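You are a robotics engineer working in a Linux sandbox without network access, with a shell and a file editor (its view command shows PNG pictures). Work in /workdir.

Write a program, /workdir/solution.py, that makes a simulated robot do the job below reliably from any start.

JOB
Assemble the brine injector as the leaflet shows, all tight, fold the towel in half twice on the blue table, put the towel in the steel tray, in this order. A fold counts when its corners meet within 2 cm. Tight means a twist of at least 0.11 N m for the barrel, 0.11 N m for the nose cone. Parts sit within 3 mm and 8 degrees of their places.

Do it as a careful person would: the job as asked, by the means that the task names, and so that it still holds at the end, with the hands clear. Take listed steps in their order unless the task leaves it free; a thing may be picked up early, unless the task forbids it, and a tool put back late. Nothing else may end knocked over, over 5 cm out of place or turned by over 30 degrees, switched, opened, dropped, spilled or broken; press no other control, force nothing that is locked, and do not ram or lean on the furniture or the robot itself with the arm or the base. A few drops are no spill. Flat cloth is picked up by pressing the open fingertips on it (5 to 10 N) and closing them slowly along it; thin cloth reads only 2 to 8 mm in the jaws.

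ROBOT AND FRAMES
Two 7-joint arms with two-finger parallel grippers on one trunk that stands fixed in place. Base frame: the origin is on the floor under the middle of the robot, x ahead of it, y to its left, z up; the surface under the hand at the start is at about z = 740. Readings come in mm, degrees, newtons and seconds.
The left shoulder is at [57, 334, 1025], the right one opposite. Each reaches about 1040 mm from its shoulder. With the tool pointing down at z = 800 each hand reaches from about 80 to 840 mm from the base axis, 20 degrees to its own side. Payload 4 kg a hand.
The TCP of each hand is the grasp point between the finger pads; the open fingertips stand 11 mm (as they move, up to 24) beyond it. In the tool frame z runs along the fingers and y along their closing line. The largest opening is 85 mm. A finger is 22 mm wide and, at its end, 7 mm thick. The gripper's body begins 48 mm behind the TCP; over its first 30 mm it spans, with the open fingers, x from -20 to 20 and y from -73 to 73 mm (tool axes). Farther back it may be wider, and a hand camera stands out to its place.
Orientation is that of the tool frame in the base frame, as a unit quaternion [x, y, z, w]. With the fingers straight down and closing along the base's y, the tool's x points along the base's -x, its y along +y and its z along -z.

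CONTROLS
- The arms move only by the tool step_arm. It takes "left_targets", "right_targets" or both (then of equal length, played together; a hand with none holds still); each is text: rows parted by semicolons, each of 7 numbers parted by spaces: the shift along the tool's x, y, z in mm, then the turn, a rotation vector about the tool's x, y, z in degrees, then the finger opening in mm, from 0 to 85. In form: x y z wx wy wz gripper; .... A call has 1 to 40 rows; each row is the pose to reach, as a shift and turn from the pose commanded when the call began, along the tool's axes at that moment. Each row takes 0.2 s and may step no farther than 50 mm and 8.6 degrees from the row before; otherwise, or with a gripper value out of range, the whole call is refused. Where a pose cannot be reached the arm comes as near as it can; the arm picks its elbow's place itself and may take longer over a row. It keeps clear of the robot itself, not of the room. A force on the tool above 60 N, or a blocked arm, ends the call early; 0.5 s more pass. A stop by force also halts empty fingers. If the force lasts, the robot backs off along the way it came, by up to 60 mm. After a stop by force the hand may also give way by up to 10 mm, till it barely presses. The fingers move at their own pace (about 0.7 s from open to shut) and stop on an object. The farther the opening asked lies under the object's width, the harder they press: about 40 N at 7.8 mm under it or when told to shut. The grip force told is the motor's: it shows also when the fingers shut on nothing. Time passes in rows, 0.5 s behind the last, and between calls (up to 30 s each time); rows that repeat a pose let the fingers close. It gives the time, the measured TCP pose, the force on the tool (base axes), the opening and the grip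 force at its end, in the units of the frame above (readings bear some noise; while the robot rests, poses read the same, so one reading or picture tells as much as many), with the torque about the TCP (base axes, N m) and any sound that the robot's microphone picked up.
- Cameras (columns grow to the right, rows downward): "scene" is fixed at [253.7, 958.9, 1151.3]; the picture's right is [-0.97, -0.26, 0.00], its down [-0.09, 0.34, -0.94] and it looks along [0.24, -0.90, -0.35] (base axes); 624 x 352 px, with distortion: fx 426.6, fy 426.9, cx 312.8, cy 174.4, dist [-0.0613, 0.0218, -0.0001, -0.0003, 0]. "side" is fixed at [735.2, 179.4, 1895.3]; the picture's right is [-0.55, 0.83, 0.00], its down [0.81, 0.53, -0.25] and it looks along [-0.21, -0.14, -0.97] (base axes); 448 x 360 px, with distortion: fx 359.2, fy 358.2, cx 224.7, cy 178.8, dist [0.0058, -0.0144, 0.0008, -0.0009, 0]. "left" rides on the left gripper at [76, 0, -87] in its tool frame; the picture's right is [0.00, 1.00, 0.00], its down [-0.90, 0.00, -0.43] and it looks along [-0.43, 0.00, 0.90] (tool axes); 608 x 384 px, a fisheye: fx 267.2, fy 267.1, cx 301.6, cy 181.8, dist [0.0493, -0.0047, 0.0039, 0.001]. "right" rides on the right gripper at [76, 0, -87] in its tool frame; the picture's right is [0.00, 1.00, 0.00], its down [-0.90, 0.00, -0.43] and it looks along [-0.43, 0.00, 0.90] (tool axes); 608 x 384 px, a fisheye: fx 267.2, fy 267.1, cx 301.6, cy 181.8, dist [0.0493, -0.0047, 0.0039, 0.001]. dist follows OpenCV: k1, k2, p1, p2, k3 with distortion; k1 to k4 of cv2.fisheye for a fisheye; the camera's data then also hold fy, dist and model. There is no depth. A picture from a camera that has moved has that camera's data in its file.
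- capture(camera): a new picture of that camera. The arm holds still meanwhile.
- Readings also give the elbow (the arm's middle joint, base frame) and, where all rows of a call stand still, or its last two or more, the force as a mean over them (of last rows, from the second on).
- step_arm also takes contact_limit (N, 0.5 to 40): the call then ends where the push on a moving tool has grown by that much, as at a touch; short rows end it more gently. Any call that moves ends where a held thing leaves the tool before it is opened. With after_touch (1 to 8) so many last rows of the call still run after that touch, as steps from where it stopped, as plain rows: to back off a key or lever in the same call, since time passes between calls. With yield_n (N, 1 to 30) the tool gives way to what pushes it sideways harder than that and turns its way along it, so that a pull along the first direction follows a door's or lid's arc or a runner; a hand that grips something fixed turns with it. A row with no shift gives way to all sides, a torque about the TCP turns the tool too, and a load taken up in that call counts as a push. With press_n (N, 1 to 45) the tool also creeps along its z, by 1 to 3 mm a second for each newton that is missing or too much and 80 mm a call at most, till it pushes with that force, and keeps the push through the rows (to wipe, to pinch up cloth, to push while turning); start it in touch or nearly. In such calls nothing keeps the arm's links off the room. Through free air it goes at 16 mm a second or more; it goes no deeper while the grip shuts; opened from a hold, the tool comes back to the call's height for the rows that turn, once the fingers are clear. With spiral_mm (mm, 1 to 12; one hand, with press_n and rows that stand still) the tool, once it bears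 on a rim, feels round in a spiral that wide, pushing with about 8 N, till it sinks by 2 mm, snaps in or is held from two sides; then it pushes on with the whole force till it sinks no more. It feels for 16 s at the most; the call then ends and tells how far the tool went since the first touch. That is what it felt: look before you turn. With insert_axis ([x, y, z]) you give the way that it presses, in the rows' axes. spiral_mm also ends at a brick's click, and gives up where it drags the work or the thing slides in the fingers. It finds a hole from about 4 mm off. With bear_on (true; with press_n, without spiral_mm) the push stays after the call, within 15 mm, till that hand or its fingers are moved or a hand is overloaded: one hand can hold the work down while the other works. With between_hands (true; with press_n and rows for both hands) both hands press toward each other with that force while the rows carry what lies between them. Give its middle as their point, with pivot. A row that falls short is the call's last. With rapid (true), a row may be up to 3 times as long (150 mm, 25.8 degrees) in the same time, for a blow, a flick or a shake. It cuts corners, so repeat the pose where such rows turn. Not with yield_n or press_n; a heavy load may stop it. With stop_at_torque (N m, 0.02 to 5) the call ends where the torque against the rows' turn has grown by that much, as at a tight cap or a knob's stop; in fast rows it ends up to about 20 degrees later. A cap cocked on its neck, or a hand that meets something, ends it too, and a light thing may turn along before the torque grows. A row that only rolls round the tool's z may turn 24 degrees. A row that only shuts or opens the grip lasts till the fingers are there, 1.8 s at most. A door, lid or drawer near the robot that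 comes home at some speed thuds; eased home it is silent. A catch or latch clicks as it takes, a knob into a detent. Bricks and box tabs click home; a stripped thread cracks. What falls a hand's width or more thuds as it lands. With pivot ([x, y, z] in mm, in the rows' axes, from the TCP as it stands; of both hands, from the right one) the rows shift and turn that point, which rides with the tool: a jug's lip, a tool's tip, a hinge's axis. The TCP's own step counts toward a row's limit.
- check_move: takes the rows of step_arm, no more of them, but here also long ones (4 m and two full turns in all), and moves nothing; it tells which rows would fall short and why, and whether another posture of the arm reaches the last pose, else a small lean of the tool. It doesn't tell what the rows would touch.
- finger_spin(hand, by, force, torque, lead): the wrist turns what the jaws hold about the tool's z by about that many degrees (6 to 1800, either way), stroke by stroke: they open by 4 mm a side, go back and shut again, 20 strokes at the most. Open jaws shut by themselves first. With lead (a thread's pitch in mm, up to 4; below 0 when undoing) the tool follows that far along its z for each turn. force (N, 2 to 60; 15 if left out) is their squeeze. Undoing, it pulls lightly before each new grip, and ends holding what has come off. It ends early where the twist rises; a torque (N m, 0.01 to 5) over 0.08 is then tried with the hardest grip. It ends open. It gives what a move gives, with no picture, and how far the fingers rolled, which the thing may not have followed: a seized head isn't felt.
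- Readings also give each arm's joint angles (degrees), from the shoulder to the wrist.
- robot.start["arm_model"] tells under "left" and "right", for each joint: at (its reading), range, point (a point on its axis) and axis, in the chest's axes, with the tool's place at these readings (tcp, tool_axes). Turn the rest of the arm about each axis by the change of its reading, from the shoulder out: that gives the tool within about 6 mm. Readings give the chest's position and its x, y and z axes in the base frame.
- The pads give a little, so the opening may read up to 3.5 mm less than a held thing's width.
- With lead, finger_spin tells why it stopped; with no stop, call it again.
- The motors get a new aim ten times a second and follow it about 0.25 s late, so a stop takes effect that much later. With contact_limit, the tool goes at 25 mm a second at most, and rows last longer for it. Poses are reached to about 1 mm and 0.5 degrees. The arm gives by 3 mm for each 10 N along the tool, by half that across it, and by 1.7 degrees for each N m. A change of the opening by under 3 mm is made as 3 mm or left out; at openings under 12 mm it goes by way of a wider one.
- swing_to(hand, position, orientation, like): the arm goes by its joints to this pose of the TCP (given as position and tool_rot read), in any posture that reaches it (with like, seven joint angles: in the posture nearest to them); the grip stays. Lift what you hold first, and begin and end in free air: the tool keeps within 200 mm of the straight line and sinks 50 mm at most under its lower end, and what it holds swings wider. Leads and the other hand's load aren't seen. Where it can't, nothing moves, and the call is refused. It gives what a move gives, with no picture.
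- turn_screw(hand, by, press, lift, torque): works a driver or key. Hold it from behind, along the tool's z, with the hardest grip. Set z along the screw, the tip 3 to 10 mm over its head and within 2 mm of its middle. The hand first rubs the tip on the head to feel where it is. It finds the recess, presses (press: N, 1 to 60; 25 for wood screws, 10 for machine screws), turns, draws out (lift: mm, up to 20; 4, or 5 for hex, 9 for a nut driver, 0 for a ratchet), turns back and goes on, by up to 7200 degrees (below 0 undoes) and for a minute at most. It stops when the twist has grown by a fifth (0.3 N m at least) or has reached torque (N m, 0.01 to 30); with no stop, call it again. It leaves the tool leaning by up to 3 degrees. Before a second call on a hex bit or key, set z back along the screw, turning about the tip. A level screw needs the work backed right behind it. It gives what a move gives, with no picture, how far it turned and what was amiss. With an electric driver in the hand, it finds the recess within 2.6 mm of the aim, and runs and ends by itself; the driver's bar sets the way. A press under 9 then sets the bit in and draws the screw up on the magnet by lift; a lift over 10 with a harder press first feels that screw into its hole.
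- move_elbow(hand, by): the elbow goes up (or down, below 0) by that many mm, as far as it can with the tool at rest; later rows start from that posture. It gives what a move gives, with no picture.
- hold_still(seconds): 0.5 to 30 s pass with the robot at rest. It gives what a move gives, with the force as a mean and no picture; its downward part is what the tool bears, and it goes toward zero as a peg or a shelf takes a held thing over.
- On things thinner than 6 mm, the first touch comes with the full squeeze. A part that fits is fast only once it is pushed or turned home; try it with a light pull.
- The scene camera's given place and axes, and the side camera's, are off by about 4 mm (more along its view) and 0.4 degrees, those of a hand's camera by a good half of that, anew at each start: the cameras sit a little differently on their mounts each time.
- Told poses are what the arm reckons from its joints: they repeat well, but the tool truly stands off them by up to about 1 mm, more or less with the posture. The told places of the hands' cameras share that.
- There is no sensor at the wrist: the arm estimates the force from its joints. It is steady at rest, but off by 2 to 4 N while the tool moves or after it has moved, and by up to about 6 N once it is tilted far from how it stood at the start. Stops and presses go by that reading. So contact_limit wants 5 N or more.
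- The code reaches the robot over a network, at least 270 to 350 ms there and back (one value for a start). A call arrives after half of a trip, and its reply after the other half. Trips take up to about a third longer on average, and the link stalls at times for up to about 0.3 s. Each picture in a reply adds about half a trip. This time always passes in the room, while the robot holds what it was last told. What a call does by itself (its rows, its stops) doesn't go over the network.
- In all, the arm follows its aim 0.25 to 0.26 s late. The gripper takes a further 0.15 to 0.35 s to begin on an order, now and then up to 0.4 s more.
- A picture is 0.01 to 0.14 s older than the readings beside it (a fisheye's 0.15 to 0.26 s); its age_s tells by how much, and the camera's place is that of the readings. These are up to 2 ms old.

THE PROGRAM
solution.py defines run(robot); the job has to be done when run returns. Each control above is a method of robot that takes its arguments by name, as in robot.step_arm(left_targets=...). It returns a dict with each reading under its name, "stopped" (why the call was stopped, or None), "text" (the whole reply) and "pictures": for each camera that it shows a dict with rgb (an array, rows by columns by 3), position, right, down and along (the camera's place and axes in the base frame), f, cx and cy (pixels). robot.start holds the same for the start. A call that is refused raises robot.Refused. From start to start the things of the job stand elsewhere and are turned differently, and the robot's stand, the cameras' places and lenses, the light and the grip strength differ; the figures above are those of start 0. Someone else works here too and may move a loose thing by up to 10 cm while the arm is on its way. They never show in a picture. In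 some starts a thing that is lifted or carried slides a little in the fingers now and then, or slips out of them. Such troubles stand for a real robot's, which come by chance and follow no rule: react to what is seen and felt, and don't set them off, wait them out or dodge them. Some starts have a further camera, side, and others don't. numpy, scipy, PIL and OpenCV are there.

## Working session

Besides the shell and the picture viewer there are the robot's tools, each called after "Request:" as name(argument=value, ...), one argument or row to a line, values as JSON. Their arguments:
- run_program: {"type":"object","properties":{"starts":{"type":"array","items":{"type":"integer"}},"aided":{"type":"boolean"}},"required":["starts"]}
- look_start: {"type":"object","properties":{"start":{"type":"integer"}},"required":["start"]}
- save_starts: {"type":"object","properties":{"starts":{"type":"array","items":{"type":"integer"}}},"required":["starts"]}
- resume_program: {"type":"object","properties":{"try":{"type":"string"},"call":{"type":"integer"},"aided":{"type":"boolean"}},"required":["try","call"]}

Start 0 reads:
t: 0.0
left_position: [460.6, 290.5, 1106.2]
left_tool_rot: [-0.001, 1.0, -0.001, 0.001]
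left_ft_force: [0.0, 0.0, 0.0]
left_moment: [0.0, 0.0, 0.0]
left_gripper_width: 85.2
left_gripper_force: 0.0
left_joint angles: [-38.9, 24.2, -68.5, 80.2, 22.4, 90.2, 152.3]
left_elbow: [183.9, 442.0, 1410.9]
right_position: [453.1, -76.9, 1104.4]
right_tool_rot: [0.0, 1.0, 0.0, 0.001]
right_ft_force: [0.0, 0.0, 0.0]
right_moment: [0.0, 0.0, 0.0]
right_gripper_width: 85.2
right_gripper_force: 0.0
right_joint angles: [23.8, 22.1, -14.2, 68.9, 5.3, 89.6, 142.9]
right_elbow: [206.2, -272.0, 1415.1]
chest position: [0.1, 0.0, 1024.9]
chest axes: [[1.0, -0.0002, 0.0], [0.0002, 1.0, 0.0], [0.0, 0.0, 1.0]]
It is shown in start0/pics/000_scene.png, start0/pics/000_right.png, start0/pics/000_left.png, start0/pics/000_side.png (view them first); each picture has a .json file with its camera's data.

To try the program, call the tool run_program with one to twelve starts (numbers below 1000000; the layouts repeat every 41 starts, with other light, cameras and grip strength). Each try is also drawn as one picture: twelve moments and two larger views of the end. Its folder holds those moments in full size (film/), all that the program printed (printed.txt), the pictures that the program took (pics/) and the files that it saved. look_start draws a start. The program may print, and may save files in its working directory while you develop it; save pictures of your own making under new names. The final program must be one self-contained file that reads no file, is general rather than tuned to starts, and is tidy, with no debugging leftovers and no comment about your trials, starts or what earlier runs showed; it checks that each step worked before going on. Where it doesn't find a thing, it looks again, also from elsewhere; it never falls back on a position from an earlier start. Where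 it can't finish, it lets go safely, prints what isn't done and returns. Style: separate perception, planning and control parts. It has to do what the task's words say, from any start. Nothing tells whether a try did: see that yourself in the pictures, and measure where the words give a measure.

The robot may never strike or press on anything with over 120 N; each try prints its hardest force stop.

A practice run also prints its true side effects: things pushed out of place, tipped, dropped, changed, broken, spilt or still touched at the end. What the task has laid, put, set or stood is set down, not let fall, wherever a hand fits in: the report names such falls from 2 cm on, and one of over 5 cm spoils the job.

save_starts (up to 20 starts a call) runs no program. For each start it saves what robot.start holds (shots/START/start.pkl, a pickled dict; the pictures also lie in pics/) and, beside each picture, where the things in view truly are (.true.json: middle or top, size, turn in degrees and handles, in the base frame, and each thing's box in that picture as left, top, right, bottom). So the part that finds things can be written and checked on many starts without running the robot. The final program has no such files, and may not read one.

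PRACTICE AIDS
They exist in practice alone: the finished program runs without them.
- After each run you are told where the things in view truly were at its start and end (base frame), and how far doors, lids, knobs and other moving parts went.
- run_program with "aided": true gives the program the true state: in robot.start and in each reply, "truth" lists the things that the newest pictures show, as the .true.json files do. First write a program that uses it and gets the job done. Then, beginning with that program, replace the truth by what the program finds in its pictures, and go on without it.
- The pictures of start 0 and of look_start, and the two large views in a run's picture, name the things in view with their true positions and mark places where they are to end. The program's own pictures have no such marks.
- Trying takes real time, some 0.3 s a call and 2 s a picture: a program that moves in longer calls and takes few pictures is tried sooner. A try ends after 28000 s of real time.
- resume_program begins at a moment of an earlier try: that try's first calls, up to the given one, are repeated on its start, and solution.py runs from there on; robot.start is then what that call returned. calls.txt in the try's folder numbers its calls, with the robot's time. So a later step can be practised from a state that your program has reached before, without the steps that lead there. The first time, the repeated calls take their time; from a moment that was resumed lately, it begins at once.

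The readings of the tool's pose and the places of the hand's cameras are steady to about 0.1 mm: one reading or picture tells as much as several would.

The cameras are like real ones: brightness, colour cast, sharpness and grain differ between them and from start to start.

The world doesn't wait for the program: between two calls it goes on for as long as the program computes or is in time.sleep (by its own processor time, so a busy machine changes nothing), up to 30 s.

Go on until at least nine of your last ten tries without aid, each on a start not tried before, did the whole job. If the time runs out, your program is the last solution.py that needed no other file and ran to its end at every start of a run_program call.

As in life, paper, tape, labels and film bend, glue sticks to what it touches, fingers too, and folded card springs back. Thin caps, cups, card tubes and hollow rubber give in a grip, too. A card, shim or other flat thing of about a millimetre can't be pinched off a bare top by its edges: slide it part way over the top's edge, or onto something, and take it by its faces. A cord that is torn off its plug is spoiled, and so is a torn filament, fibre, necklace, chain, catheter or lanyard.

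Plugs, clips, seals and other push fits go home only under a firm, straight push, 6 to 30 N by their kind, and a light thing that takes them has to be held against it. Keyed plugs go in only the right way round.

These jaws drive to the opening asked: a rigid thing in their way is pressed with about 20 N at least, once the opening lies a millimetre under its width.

```bash
cd /workdir; ls -laR . | head -60; nproc; free -g; python3 -c "import cv2, numpy, scipy; print(cv2.__version__, numpy.__version__, scipy.__version__)"; python3 --version; pip list 2>/dev/null
```

```text
.:
total 16
drwxr-xr-x  4 agent agent 4096 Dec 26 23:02 .
drwxr-xr-x 22 root  root  4096 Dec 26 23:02 ..
drwxr-xr-x  2 agent agent 4096 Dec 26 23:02 pics
drwxr-xr-x  3 agent agent 4096 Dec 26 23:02 start0

./pics:
total 8
drwxr-xr-x 2 agent agent 4096 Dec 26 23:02 .
drwxr-xr-x 4 agent agent 4096 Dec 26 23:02 ..

./start0:
total 12
drwxr-xr-x 3 agent agent 4096 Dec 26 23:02 .
drwxr-xr-x 4 agent agent 4096 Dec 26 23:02 ..
drwxr-xr-x 2 agent agent 4096 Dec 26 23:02 pics

./start0/pics:
total 1248
drwxr-xr-x 2 agent agent   4096 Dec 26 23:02 .
drwxr-xr-x 3 agent agent   4096 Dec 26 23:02 ..
-rw-r--r-- 1 agent agent    267 Jan  1  1970 000_left.json
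-rw-r--r-- 1 agent agent 294096 Jan  1  1970 000_left.png
-rw-r--r-- 1 agent agent    268 Jan  1  1970 000_right.json
-rw-r--r-- 1 agent agent 358777 Jan  1  1970 000_right.png
-rw-r--r-- 1 agent agent    276 Jan  1  1970 000_scene.json
-rw-r--r-- 1 agent agent 341565 Jan  1  1970 000_scene.png
-rw-r--r-- 1 agent agent    274 Jan  1  1970 000_side.json
-rw-r--r-- 1 agent agent 251864 Jan  1  1970 000_side.png
2
               total        used        free      shared  buff/cache   available
Mem:               3           0           3           0           0           3
Swap:              0           0           0
4.12.0 2.3.5 1.16.1
Python 3.13.15
```

View /workdir/start0/pics/000_scene.png

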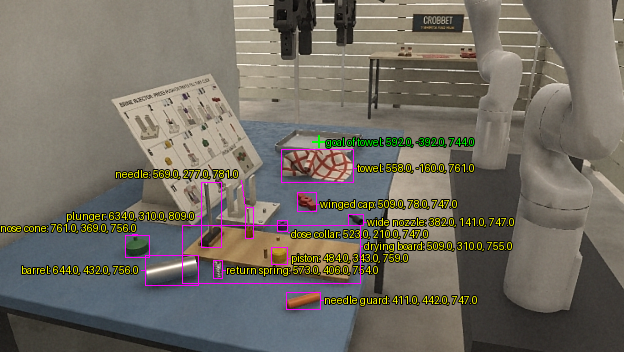

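View /workdir/start0/pics/000_right.png

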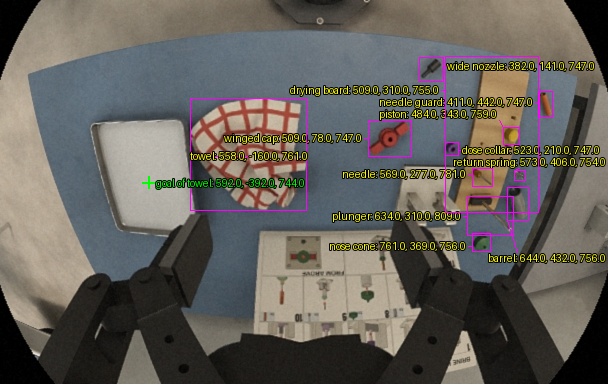

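View /workdir/start0/pics/000_left.png

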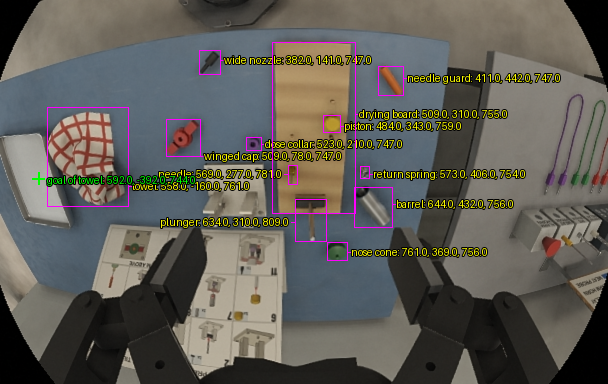

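View /workdir/start0/pics/000_side.png

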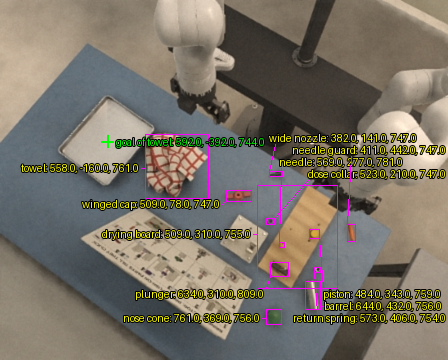

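Request:
save_starts(
  starts=[0,1,2,3,4,5,6,7,8,9,10,11,12,13,14,15,16,17,18,19],
)

```text
shots/0: start.pkl, pics/000_scene.true.json, pics/000_right.true.json, pics/000_left.true.json, pics/000_side.true.json
shots/1: start.pkl, pics/000_scene.true.json, pics/000_right.true.json, pics/000_left.true.json, pics/000_side.true.json
shots/2: start.pkl, pics/000_scene.true.json, pics/000_right.true.json, pics/000_left.true.json, pics/000_side.true.json
shots/3: start.pkl, pics/000_scene.true.json, pics/000_right.true.json, pics/000_left.true.json, pics/000_side.true.json
shots/4: start.pkl, pics/000_scene.true.json, pics/000_right.true.json, pics/000_left.true.json, pics/000_side.true.json
shots/5: start.pkl, pics/000_scene.true.json, pics/000_right.true.json, pics/000_left.true.json, pics/000_side.true.json
shots/6: start.pkl, pics/000_scene.true.json, pics/000_right.true.json, pics/000_left.true.json, pics/000_side.true.json
shots/7: start.pkl, pics/000_scene.true.json, pics/000_right.true.json, pics/000_left.true.json, pics/000_side.true.json
shots/8: start.pkl, pics/000_scene.true.json, pics/000_right.true.json, pics/000_left.true.json, pics/000_side.true.json
shots/9: start.pkl, pics/000_scene.true.json, pics/000_right.true.json, pics/000_left.true.json, pics/000_side.true.json
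shots/10: start.pkl, pics/000_scene.true.json, pics/000_right.true.json, pics/000_left.true.json, pics/000_side.true.json
shots/11: start.pkl, pics/000_scene.true.json, pics/000_right.true.json, pics/000_left.true.json, pics/000_side.true.json
shots/12: start.pkl, pics/000_scene.true.json, pics/000_right.true.json, pics/000_left.true.json, pics/000_side.true.json
shots/13: start.pkl, pics/000_scene.true.json, pics/000_right.true.json, pics/000_left.true.json, pics/000_side.true.json
shots/14: start.pkl, pics/000_scene.true.json, pics/000_right.true.json, pics/000_left.true.json, pics/000_side.true.json
shots/15: start.pkl, pics/000_scene.true.json, pics/000_right.true.json, pics/000_left.true.json, pics/000_side.true.json
shots/16: start.pkl, pics/000_scene.true.json, pics/000_right.true.json, pics/000_left.true.json, pics/000_side.true.json
shots/17: start.pkl, pics/000_scene.true.json, pics/000_right.true.json, pics/000_left.true.json, pics/000_side.true.json
shots/18: start.pkl, pics/000_scene.true.json, pics/000_right.true.json, pics/000_left.true.json, pics/000_side.true.json
shots/19: start.pkl, pics/000_scene.true.json, pics/000_right.true.json, pics/000_left.true.json, pics/000_side.true.json
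```

```bash
cd /workdir; cat start0/pics/*.json; ls shots shots/0 shots/0/pics
```

```text
{"position": [384.1, 290.0, 1192.8], "right": [-0.0003, 1.0, -0.002], "down": [0.9009, 0.001, 0.4341], "along": [0.4341, -0.0017, -0.9009], "f": 267.2, "cx": 301.6, "cy": 181.8, "fy": 267.1, "dist": [0.0493, -0.0047, 0.0039, 0.001], "model": "fisheye", "age_s": 0.17}{"position": [378.1, -77.4, 1190.5], "right": [0.002, 1.0, -0.0002], "down": [0.9014, -0.0017, 0.4332], "along": [0.4332, -0.001, -0.9014], "f": 267.2, "cx": 301.6, "cy": 181.8, "fy": 267.1, "dist": [0.0493, -0.0047, 0.0039, 0.001], "model": "fisheye", "age_s": 0.178}{"position": [253.7, 958.9, 1151.3], "right": [-0.9668, -0.2556, 0.0], "down": [-0.0905, 0.3424, -0.9352], "along": [0.2391, -0.9041, -0.3542], "f": 426.6, "cx": 312.8, "cy": 174.4, "fy": 426.9, "dist": [-0.0613, 0.0218, -0.0001, -0.0003, 0], "model": "radial", "age_s": 0.03}{"position": [735.2, 179.4, 1895.3], "right": [-0.5503, 0.835, 0.0], "down": [0.8079, 0.5324, -0.2525], "along": [-0.2108, -0.1389, -0.9676], "f": 359.2, "cx": 224.7, "cy": 178.8, "fy": 358.2, "dist": [0.0058, -0.0144, 0.0008, -0.0009, 0], "model": "radial", "age_s": 0.039}shots:
0
1
10
11
12
13
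14
15
16
17
18
19
2
3
4
5
6
7
8
9

shots/0:
pics
start.pkl

shots/0/pics:
000_left.json
000_left.png
000_left.true.json
000_right.json
000_right.png
000_right.true.json
000_scene.json
000_scene.png
000_scene.true.json
000_side.json
000_side.png
000_side.true.json
```

```bash
cd /workdir; cat shots/0/pics/000_left.true.json; echo; cat shots/0/pics/000_scene.true.json; echo; python3 -c "
import pickle
s=pickle.load(open('shots/0/start.pkl','rb'))
for k,v in s.items():
    if k=='pictures':
        for c,p in v.items(): print(c,{a:(b if a!='rgb' else b.shape) for a,b in p.items()})
    else: print(k,':',v)
"
```

```text
{"time_s": 0.0, "things": [{"name": "plunger", "centre": [634.0, 310.0, 809.0], "size": [56.0, 16.0, 119.0], "yaw": -90.0, "tilt": 0, "foot_top_z": [750.0, 869.0], "box": [295, 199, 326, 241]}, {"name": "dose collar", "centre": [523.0, 210.0, 747.0], "size": [21.0, 21.0, 14.0], "yaw": -112.0, "tilt": 0, "foot_top_z": [740.0, 754.0], "box": [246, 137, 261, 150]}, {"name": "return spring", "centre": [573.0, 406.0, 754.0], "size": [14.0, 14.0, 28.0], "yaw": 11.0, "tilt": 0, "foot_top_z": [740.0, 768.0], "box": [360, 166, 369, 178]}, {"name": "winged cap", "centre": [509.0, 78.0, 747.0], "size": [80.0, 36.0, 15.0], "yaw": 131.0, "tilt": 0, "foot_top_z": [740.0, 755.0], "box": [166, 119, 200, 156]}, {"name": "piston", "centre": [484.0, 343.0, 759.0], "size": [26.0, 26.0, 19.0], "yaw": 128.0, "tilt": 0, "foot_top_z": [750.0, 769.0], "box": [323, 115, 340, 132]}, {"name": "barrel", "centre": [644.0, 432.0, 756.0], "size": [33.0, 33.0, 80.0], "yaw": -141.0, "tilt": 90, "foot_top_z": [740.0, 773.0], "box": [354, 187, 392, 227]}, {"name": "nose cone", "centre": [761.0, 369.0, 756.0], "size": [41.0, 41.0, 32.0], "yaw": 128.0, "tilt": 0, "foot_top_z": [740.0, 772.0],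 "box": [327, 242, 347, 260]}, {"name": "needle", "centre": [569.0, 277.0, 781.0], "size": [14.0, 14.0, 62.0], "yaw": -90.0, "tilt": 0, "foot_top_z": [750.0, 812.0], "box": [288, 165, 297, 184]}, {"name": "needle guard", "centre": [411.0, 442.0, 747.0], "size": [14.0, 14.0, 53.0], "yaw": 40.0, "tilt": 90, "foot_top_z": [740.0, 754.0], "box": [378, 66, 403, 95]}, {"name": "wide nozzle", "centre": [382.0, 141.0, 747.0], "size": [15.0, 15.0, 40.0], "yaw": -44.0, "tilt": 90, "foot_top_z": [740.0, 755.0], "box": [199, 50, 220, 74]}, {"name": "towel", "centre": [558.0, -160.0, 761.0], "corners": [[647.0, -180.0, 750.0], [632.0, -96.0, 741.0], [453.0, -79.0, 743.0], [493.0, -271.0, 756.0]], "top_z": 810.0, "own_corners": [[557.0, -99.0, 745.0], [647.0, -180.0, 750.0], [607.0, -212.0, 762.0], [453.0, -79.0, 743.0]], "lies_open": 0.3, "box": [47, 107, 128, 206]}, {"name": "blue table", "top": [680.0, -75.0, 740.0], "size": [1230.0, 680.0], "yaw": -90.0}, {"name": "tray", "top": [592.0, -392.0, 744.0], "size": [209.0, 249.0], "yaw": -92.0}, {"name": "drying board", "centre": [509.0, 310.0, 755.0], "size": [120.0, 310.0, 30.0], "yaw": -90.0, "tilt": 0, "foot_top_z": [740.0, 770.0], "box": [272, 42, 355, 213]}]}
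{"time_s": 0.0, "things": [{"name": "plunger", "centre": [634.0, 310.0, 809.0], "size": [56.0, 16.0, 119.0], "yaw": -90.0, "tilt": 0, "foot_top_z": [750.0, 869.0], "box": [201, 182, 221, 247]}, {"name": "dose collar", "centre": [523.0, 210.0, 747.0], "size": [21.0, 21.0, 14.0], "yaw": -112.0, "tilt": 0, "foot_top_z": [740.0, 754.0], "box": [277, 220, 287, 231]}, {"name": "return spring", "centre": [573.0, 406.0, 754.0], "size": [14.0, 14.0, 28.0], "yaw": 11.0, "tilt": 0, "foot_top_z": [740.0, 768.0], "box": [213, 260, 222, 278]}, {"name": "winged cap", "centre": [509.0, 78.0, 747.0], "size": [80.0, 36.0, 15.0], "yaw": 131.0, "tilt": 0, "foot_top_z": [740.0, 755.0], "box": [297, 192, 316, 211]}, {"name": "piston", "centre": [484.0, 343.0, 759.0], "size": [26.0, 26.0, 19.0], "yaw": 128.0, "tilt": 0, "foot_top_z": [750.0, 769.0], "box": [271, 247, 287, 264]}, {"name": "barrel", "centre": [644.0, 432.0, 756.0], "size": [33.0, 33.0, 80.0], "yaw": -141.0, "tilt": 90, "foot_top_z": [740.0, 773.0], "box": [145, 255, 198, 285]}, {"name": "nose cone", "centre": [761.0, 369.0, 756.0], "size": [41.0, 41.0, 32.0], "yaw": 128.0, "tilt": 0, "foot_top_z": [740.0, 772.0], "box": [125, 235, 149, 257]}, {"name": "needle", "centre": [569.0, 277.0, 781.0], "size": [14.0, 14.0, 62.0], "yaw": -90.0, "tilt": 0, "foot_top_z": [750.0, 812.0], "box": [245, 207, 253, 238]}, {"name": "needle guard", "centre": [411.0, 442.0, 747.0], "size": [14.0, 14.0, 53.0], "yaw": 40.0, "tilt": 90, "foot_top_z": [740.0, 754.0], "box": [286, 292, 320, 309]}, {"name": "wide nozzle", "centre": [382.0, 141.0, 747.0], "size": [15.0, 15.0, 40.0], "yaw": -44.0, "tilt": 90, "foot_top_z": [740.0, 755.0], "box": [348, 214, 363, 225]}, {"name": "towel", "centre": [558.0, -160.0, 761.0], "corners": [[647.0, -180.0, 750.0], [632.0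, -96.0, 741.0], [453.0, -79.0, 743.0], [493.0, -271.0, 756.0]], "top_z": 810.0, "own_corners": [[557.0, -99.0, 745.0], [647.0, -180.0, 750.0], [607.0, -212.0, 762.0], [453.0, -79.0, 743.0]], "lies_open": 0.3, "box": [281, 149, 353, 182]}, {"name": "blue table", "top": [680.0, -75.0, 740.0], "size": [1230.0, 680.0], "yaw": -90.0}, {"name": "tray", "top": [592.0, -392.0, 744.0], "size": [209.0, 249.0], "yaw": -92.0}, {"name": "drying board", "centre": [509.0, 310.0, 755.0], "size": [120.0, 310.0, 30.0], "yaw": -90.0, "tilt": 0, "foot_top_z": [740.0, 770.0], "box": [182, 225, 360, 283]}]}
stopped : None
text : t: 0.0
left_position: [460.6, 290.5, 1106.2]
left_tool_rot: [-0.001, 1.0, -0.001, 0.001]
left_ft_force: [0.0, 0.0, 0.0]
left_moment: [0.0, 0.0, 0.0]
left_gripper_width: 85.2
left_gripper_force: 0.0
left_joint angles: [-38.9, 24.2, -68.5, 80.2, 22.4, 90.2, 152.3]
left_elbow: [183.9, 442.0, 1410.9]
right_position: [453.1, -76.9, 1104.4]
right_tool_rot: [0.0, 1.0, 0.0, 0.001]
right_ft_force: [0.0, 0.0, 0.0]
right_moment: [0.0, 0.0, 0.0]
right_gripper_width: 85.2
right_gripper_force: 0.0
right_joint angles: [23.8, 22.1, -14.2, 68.9, 5.3, 89.6, 142.9]
right_elbow: [206.2, -272.0, 1415.1]
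chest position: [0.1, 0.0, 1024.9]
chest axes: [[1.0, -0.0002, 0.0], [0.0002, 1.0, 0.0], [0.0, 0.0, 1.0]]
t : 0.0
left_position : [460.6, 290.5, 1106.2]
left_tool_rot : [-0.001, 1.0, -0.001, 0.001]
left_ft_force : [0.0, 0.0, 0.0]
left_moment : [0.0, 0.0, 0.0]
left_gripper_width : 85.2
left_gripper_force : 0.0
left_joint angles : [-38.9, 24.2, -68.5, 80.2, 22.4, 90.2, 152.3]
left_elbow : [183.9, 442.0, 1410.9]
right_position : [453.1, -76.9, 1104.4]
right_tool_rot : [0.0, 1.0, 0.0, 0.001]
right_ft_force : [0.0, 0.0, 0.0]
right_moment : [0.0, 0.0, 0.0]
right_gripper_width : 85.2
right_gripper_force : 0.0
right_joint angles : [23.8, 22.1, -14.2, 68.9, 5.3, 89.6, 142.9]
right_elbow : [206.2, -272.0, 1415.1]
chest position : [0.1, 0.0, 1024.9]
chest axes : [[1.0, -0.0002, 0.0], [0.0002, 1.0, 0.0], [0.0, 0.0, 1.0]]
scene {'position': array([ 253.7,  958.9, 1151.3]), 'right': array([-0.9668, -0.2556,  0.    ]), 'down': array([-0.0905,  0.3424, -0.9352]), 'along': array([ 0.2391, -0.9041, -0.3542]), 'f': 426.6, 'cx': 312.8, 'cy': 174.4, 'fy': 426.9, 'dist': array([-0.0613,  0.0218, -0.0001, -0.0003,  0.    ]), 'model': 'radial', 'age_s': 0.03, 'rgb': (352, 624, 3)}
right {'position': array([ 378.1,  -77.4, 1190.5]), 'right': array([ 2.e-03,  1.e+00, -2.e-04]), 'down': array([ 0.9014, -0.0017,  0.4332]), 'along': array([ 0.4332, -0.001 , -0.9014]), 'f': 267.2, 'cx': 301.6, 'cy': 181.8, 'fy': 267.1, 'dist': array([ 0.0493, -0.0047,  0.0039,  0.001 ]), 'model': 'fisheye', 'age_s': 0.178, 'rgb': (384, 608, 3)}
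left {'position': array([ 384.1,  290. , 1192.8]), 'right': array([-3.e-04,  1.e+00, -2.e-03]), 'down': array([0.9009, 0.001 , 0.4341]), 'along': array([ 0.4341, -0.0017, -0.9009]), 'f': 267.2, 'cx': 301.6, 'cy': 181.8, 'fy': 267.1, 'dist': array([ 0.0493, -0.0047,  0.0039,  0.001 ]), 'model': 'fisheye', 'age_s': 0.17, 'rgb': (384, 608, 3)}
side {'position': array([ 735.2,  179.4, 1895.3]), 'right': array([-0.5503,  0.835 ,  0.    ]), 'down': array([ 0.8079,  0.5324, -0.2525]), 'along': array([-0.2108, -0.1389, -0.9676]), 'f': 359.2, 'cx': 224.7, 'cy': 178.8, 'fy': 358.2, 'dist': array([ 0.0058, -0.0144,  0.0008, -0.0009,  0.    ]), 'model': 'radial', 'age_s': 0.039, 'rgb': (360, 448, 3)}
arm_model : {'left': {'at': [-38.86, 24.16, -68.47, 80.23, 22.37, 90.25, 152.3], 'range': [[-175.0, 175.0], [-126.0, 126.0], [-175.0, 175.0], [2.0, 145.0], [-175.0, 175.0], [-117.0, 117.0], [-175.0, 175.0]], 'point': [[60.0, 330.0, -128.4], [56.6, 334.2, 0.0], [119.7, 393.2, 192.0], [184.0, 442.0, 386.3], [365.9, 340.2, 390.2], [459.7, 291.0, 390.9], [460.0, 290.6, 223.4]], 'axis': [[0.0, 0.0, -1.0], [-0.6274, 0.7787, 0.0], [0.3187, 0.2568, 0.9124], [0.4307, 0.8183, -0.3807], [0.8862, -0.4633, 0.0067], [0.4633, 0.8862, -0.0002], [0.0021, -0.0013, -1.0]], 'slides': [False, False, False, False, False, False, False], 'tcp': [460.3, 290.4, 81.4], 'tool_axes': [[-1.0, -0.0018, -0.0021], [-0.0018, 1.0, -0.0013], [0.0021, -0.0013, -1.0]]}, 'right': {'at': [23.79, 22.13, -14.24, 68.85, 5.33, 89.58, 142.93], 'range': [[-175.0, 175.0], [-126.0, 126.0], [-175.0, 175.0], [2.0, 145.0], [-175.0, 175.0], [-117.0, 117.0], [-175.0, 175.0]], 'point': [[60.0, -330.0, -128.4], [62.2, -334.9, 0.0], [137.3, -308.8, 194.9], [206.0, -271.8, 390.4], [368.5, -141.1, 389.6], [452.9, -77.2, 389.0], [453.0, -76.9,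 221.5]], 'axis': [[0.0, 0.0, 1.0], [-0.4033, 0.9151, 0.0], [-0.3447, -0.1519, -0.9263], [-0.5994, 0.795, 0.0927], [-0.7981, -0.6025, 0.0063], [-0.6025, 0.7981, -0.0002], [-0.001, -0.0004, 1.0]], 'slides': [False, False, False, False, False, False, False], 'tcp': [453.1, -76.9, 79.5], 'tool_axes': [[-1.0, 0.0004, -0.001], [0.0004, 1.0, 0.0004], [0.001, 0.0004, -1.0]]}}
```

```bash
cd /workdir; mkdir -p tmp tools; cat > tools/mont.py <<'EOF'
import sys, cv2, numpy as np
def mont(files, cols, out, scale=1.0, labels=True):
    ims=[]
    for f in files:
        im=cv2.imread(f) if isinstance(f,str) else f
        if im is None: continue
        if scale!=1: im=cv2.resize(im,None,fx=scale,fy=scale,interpolation=cv2.INTER_CUBIC if scale>1 else cv2.INTER_AREA)
        im=im.copy()
        if labels and isinstance(f,str): cv2.putText(im,'/'.join(f.split('/')[-3:])[-34:],(3,12),cv2.FONT_HERSHEY_SIMPLEX,0.4,(0,255,255),1)
        ims.append(im)
    h=max(i.shape[0] for i in ims); w=max(i.shape[1] for i in ims)
    rows=(len(ims)+cols-1)//cols
    M=np.zeros((rows*h,cols*w,3),np.uint8)
    for k,i in enumerate(ims):
        M[(k//cols)*h:(k//cols)*h+i.shape[0],(k%cols)*w:(k%cols)*w+i.shape[1]]=i
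    cv2.imwrite(out,M)
if __name__=='__main__':
    mont(sys.argv[4:],int(sys.argv[2]),sys.argv[1],float(sys.argv[3]))
EOF
python3 tools/mont.py tmp/m.png 3 1 shots/{0,1,2,3,4,5,6,7,8,9,10,11}/pics/000_scene.png
python3 tools/mont.py tmp/m2.png 3 1 shots/{0,1,2,3,4,5}/pics/000_{left,right}.png
python3 -c "
import cv2
im=cv2.imread('shots/0/pics/000_scene.png')
cv2.imwrite('tmp/a.png',cv2.resize(im[60:320,90:390],None,fx=5,fy=5,interpolation=cv2.INTER_CUBIC))
"
```

```text
(no output)
```

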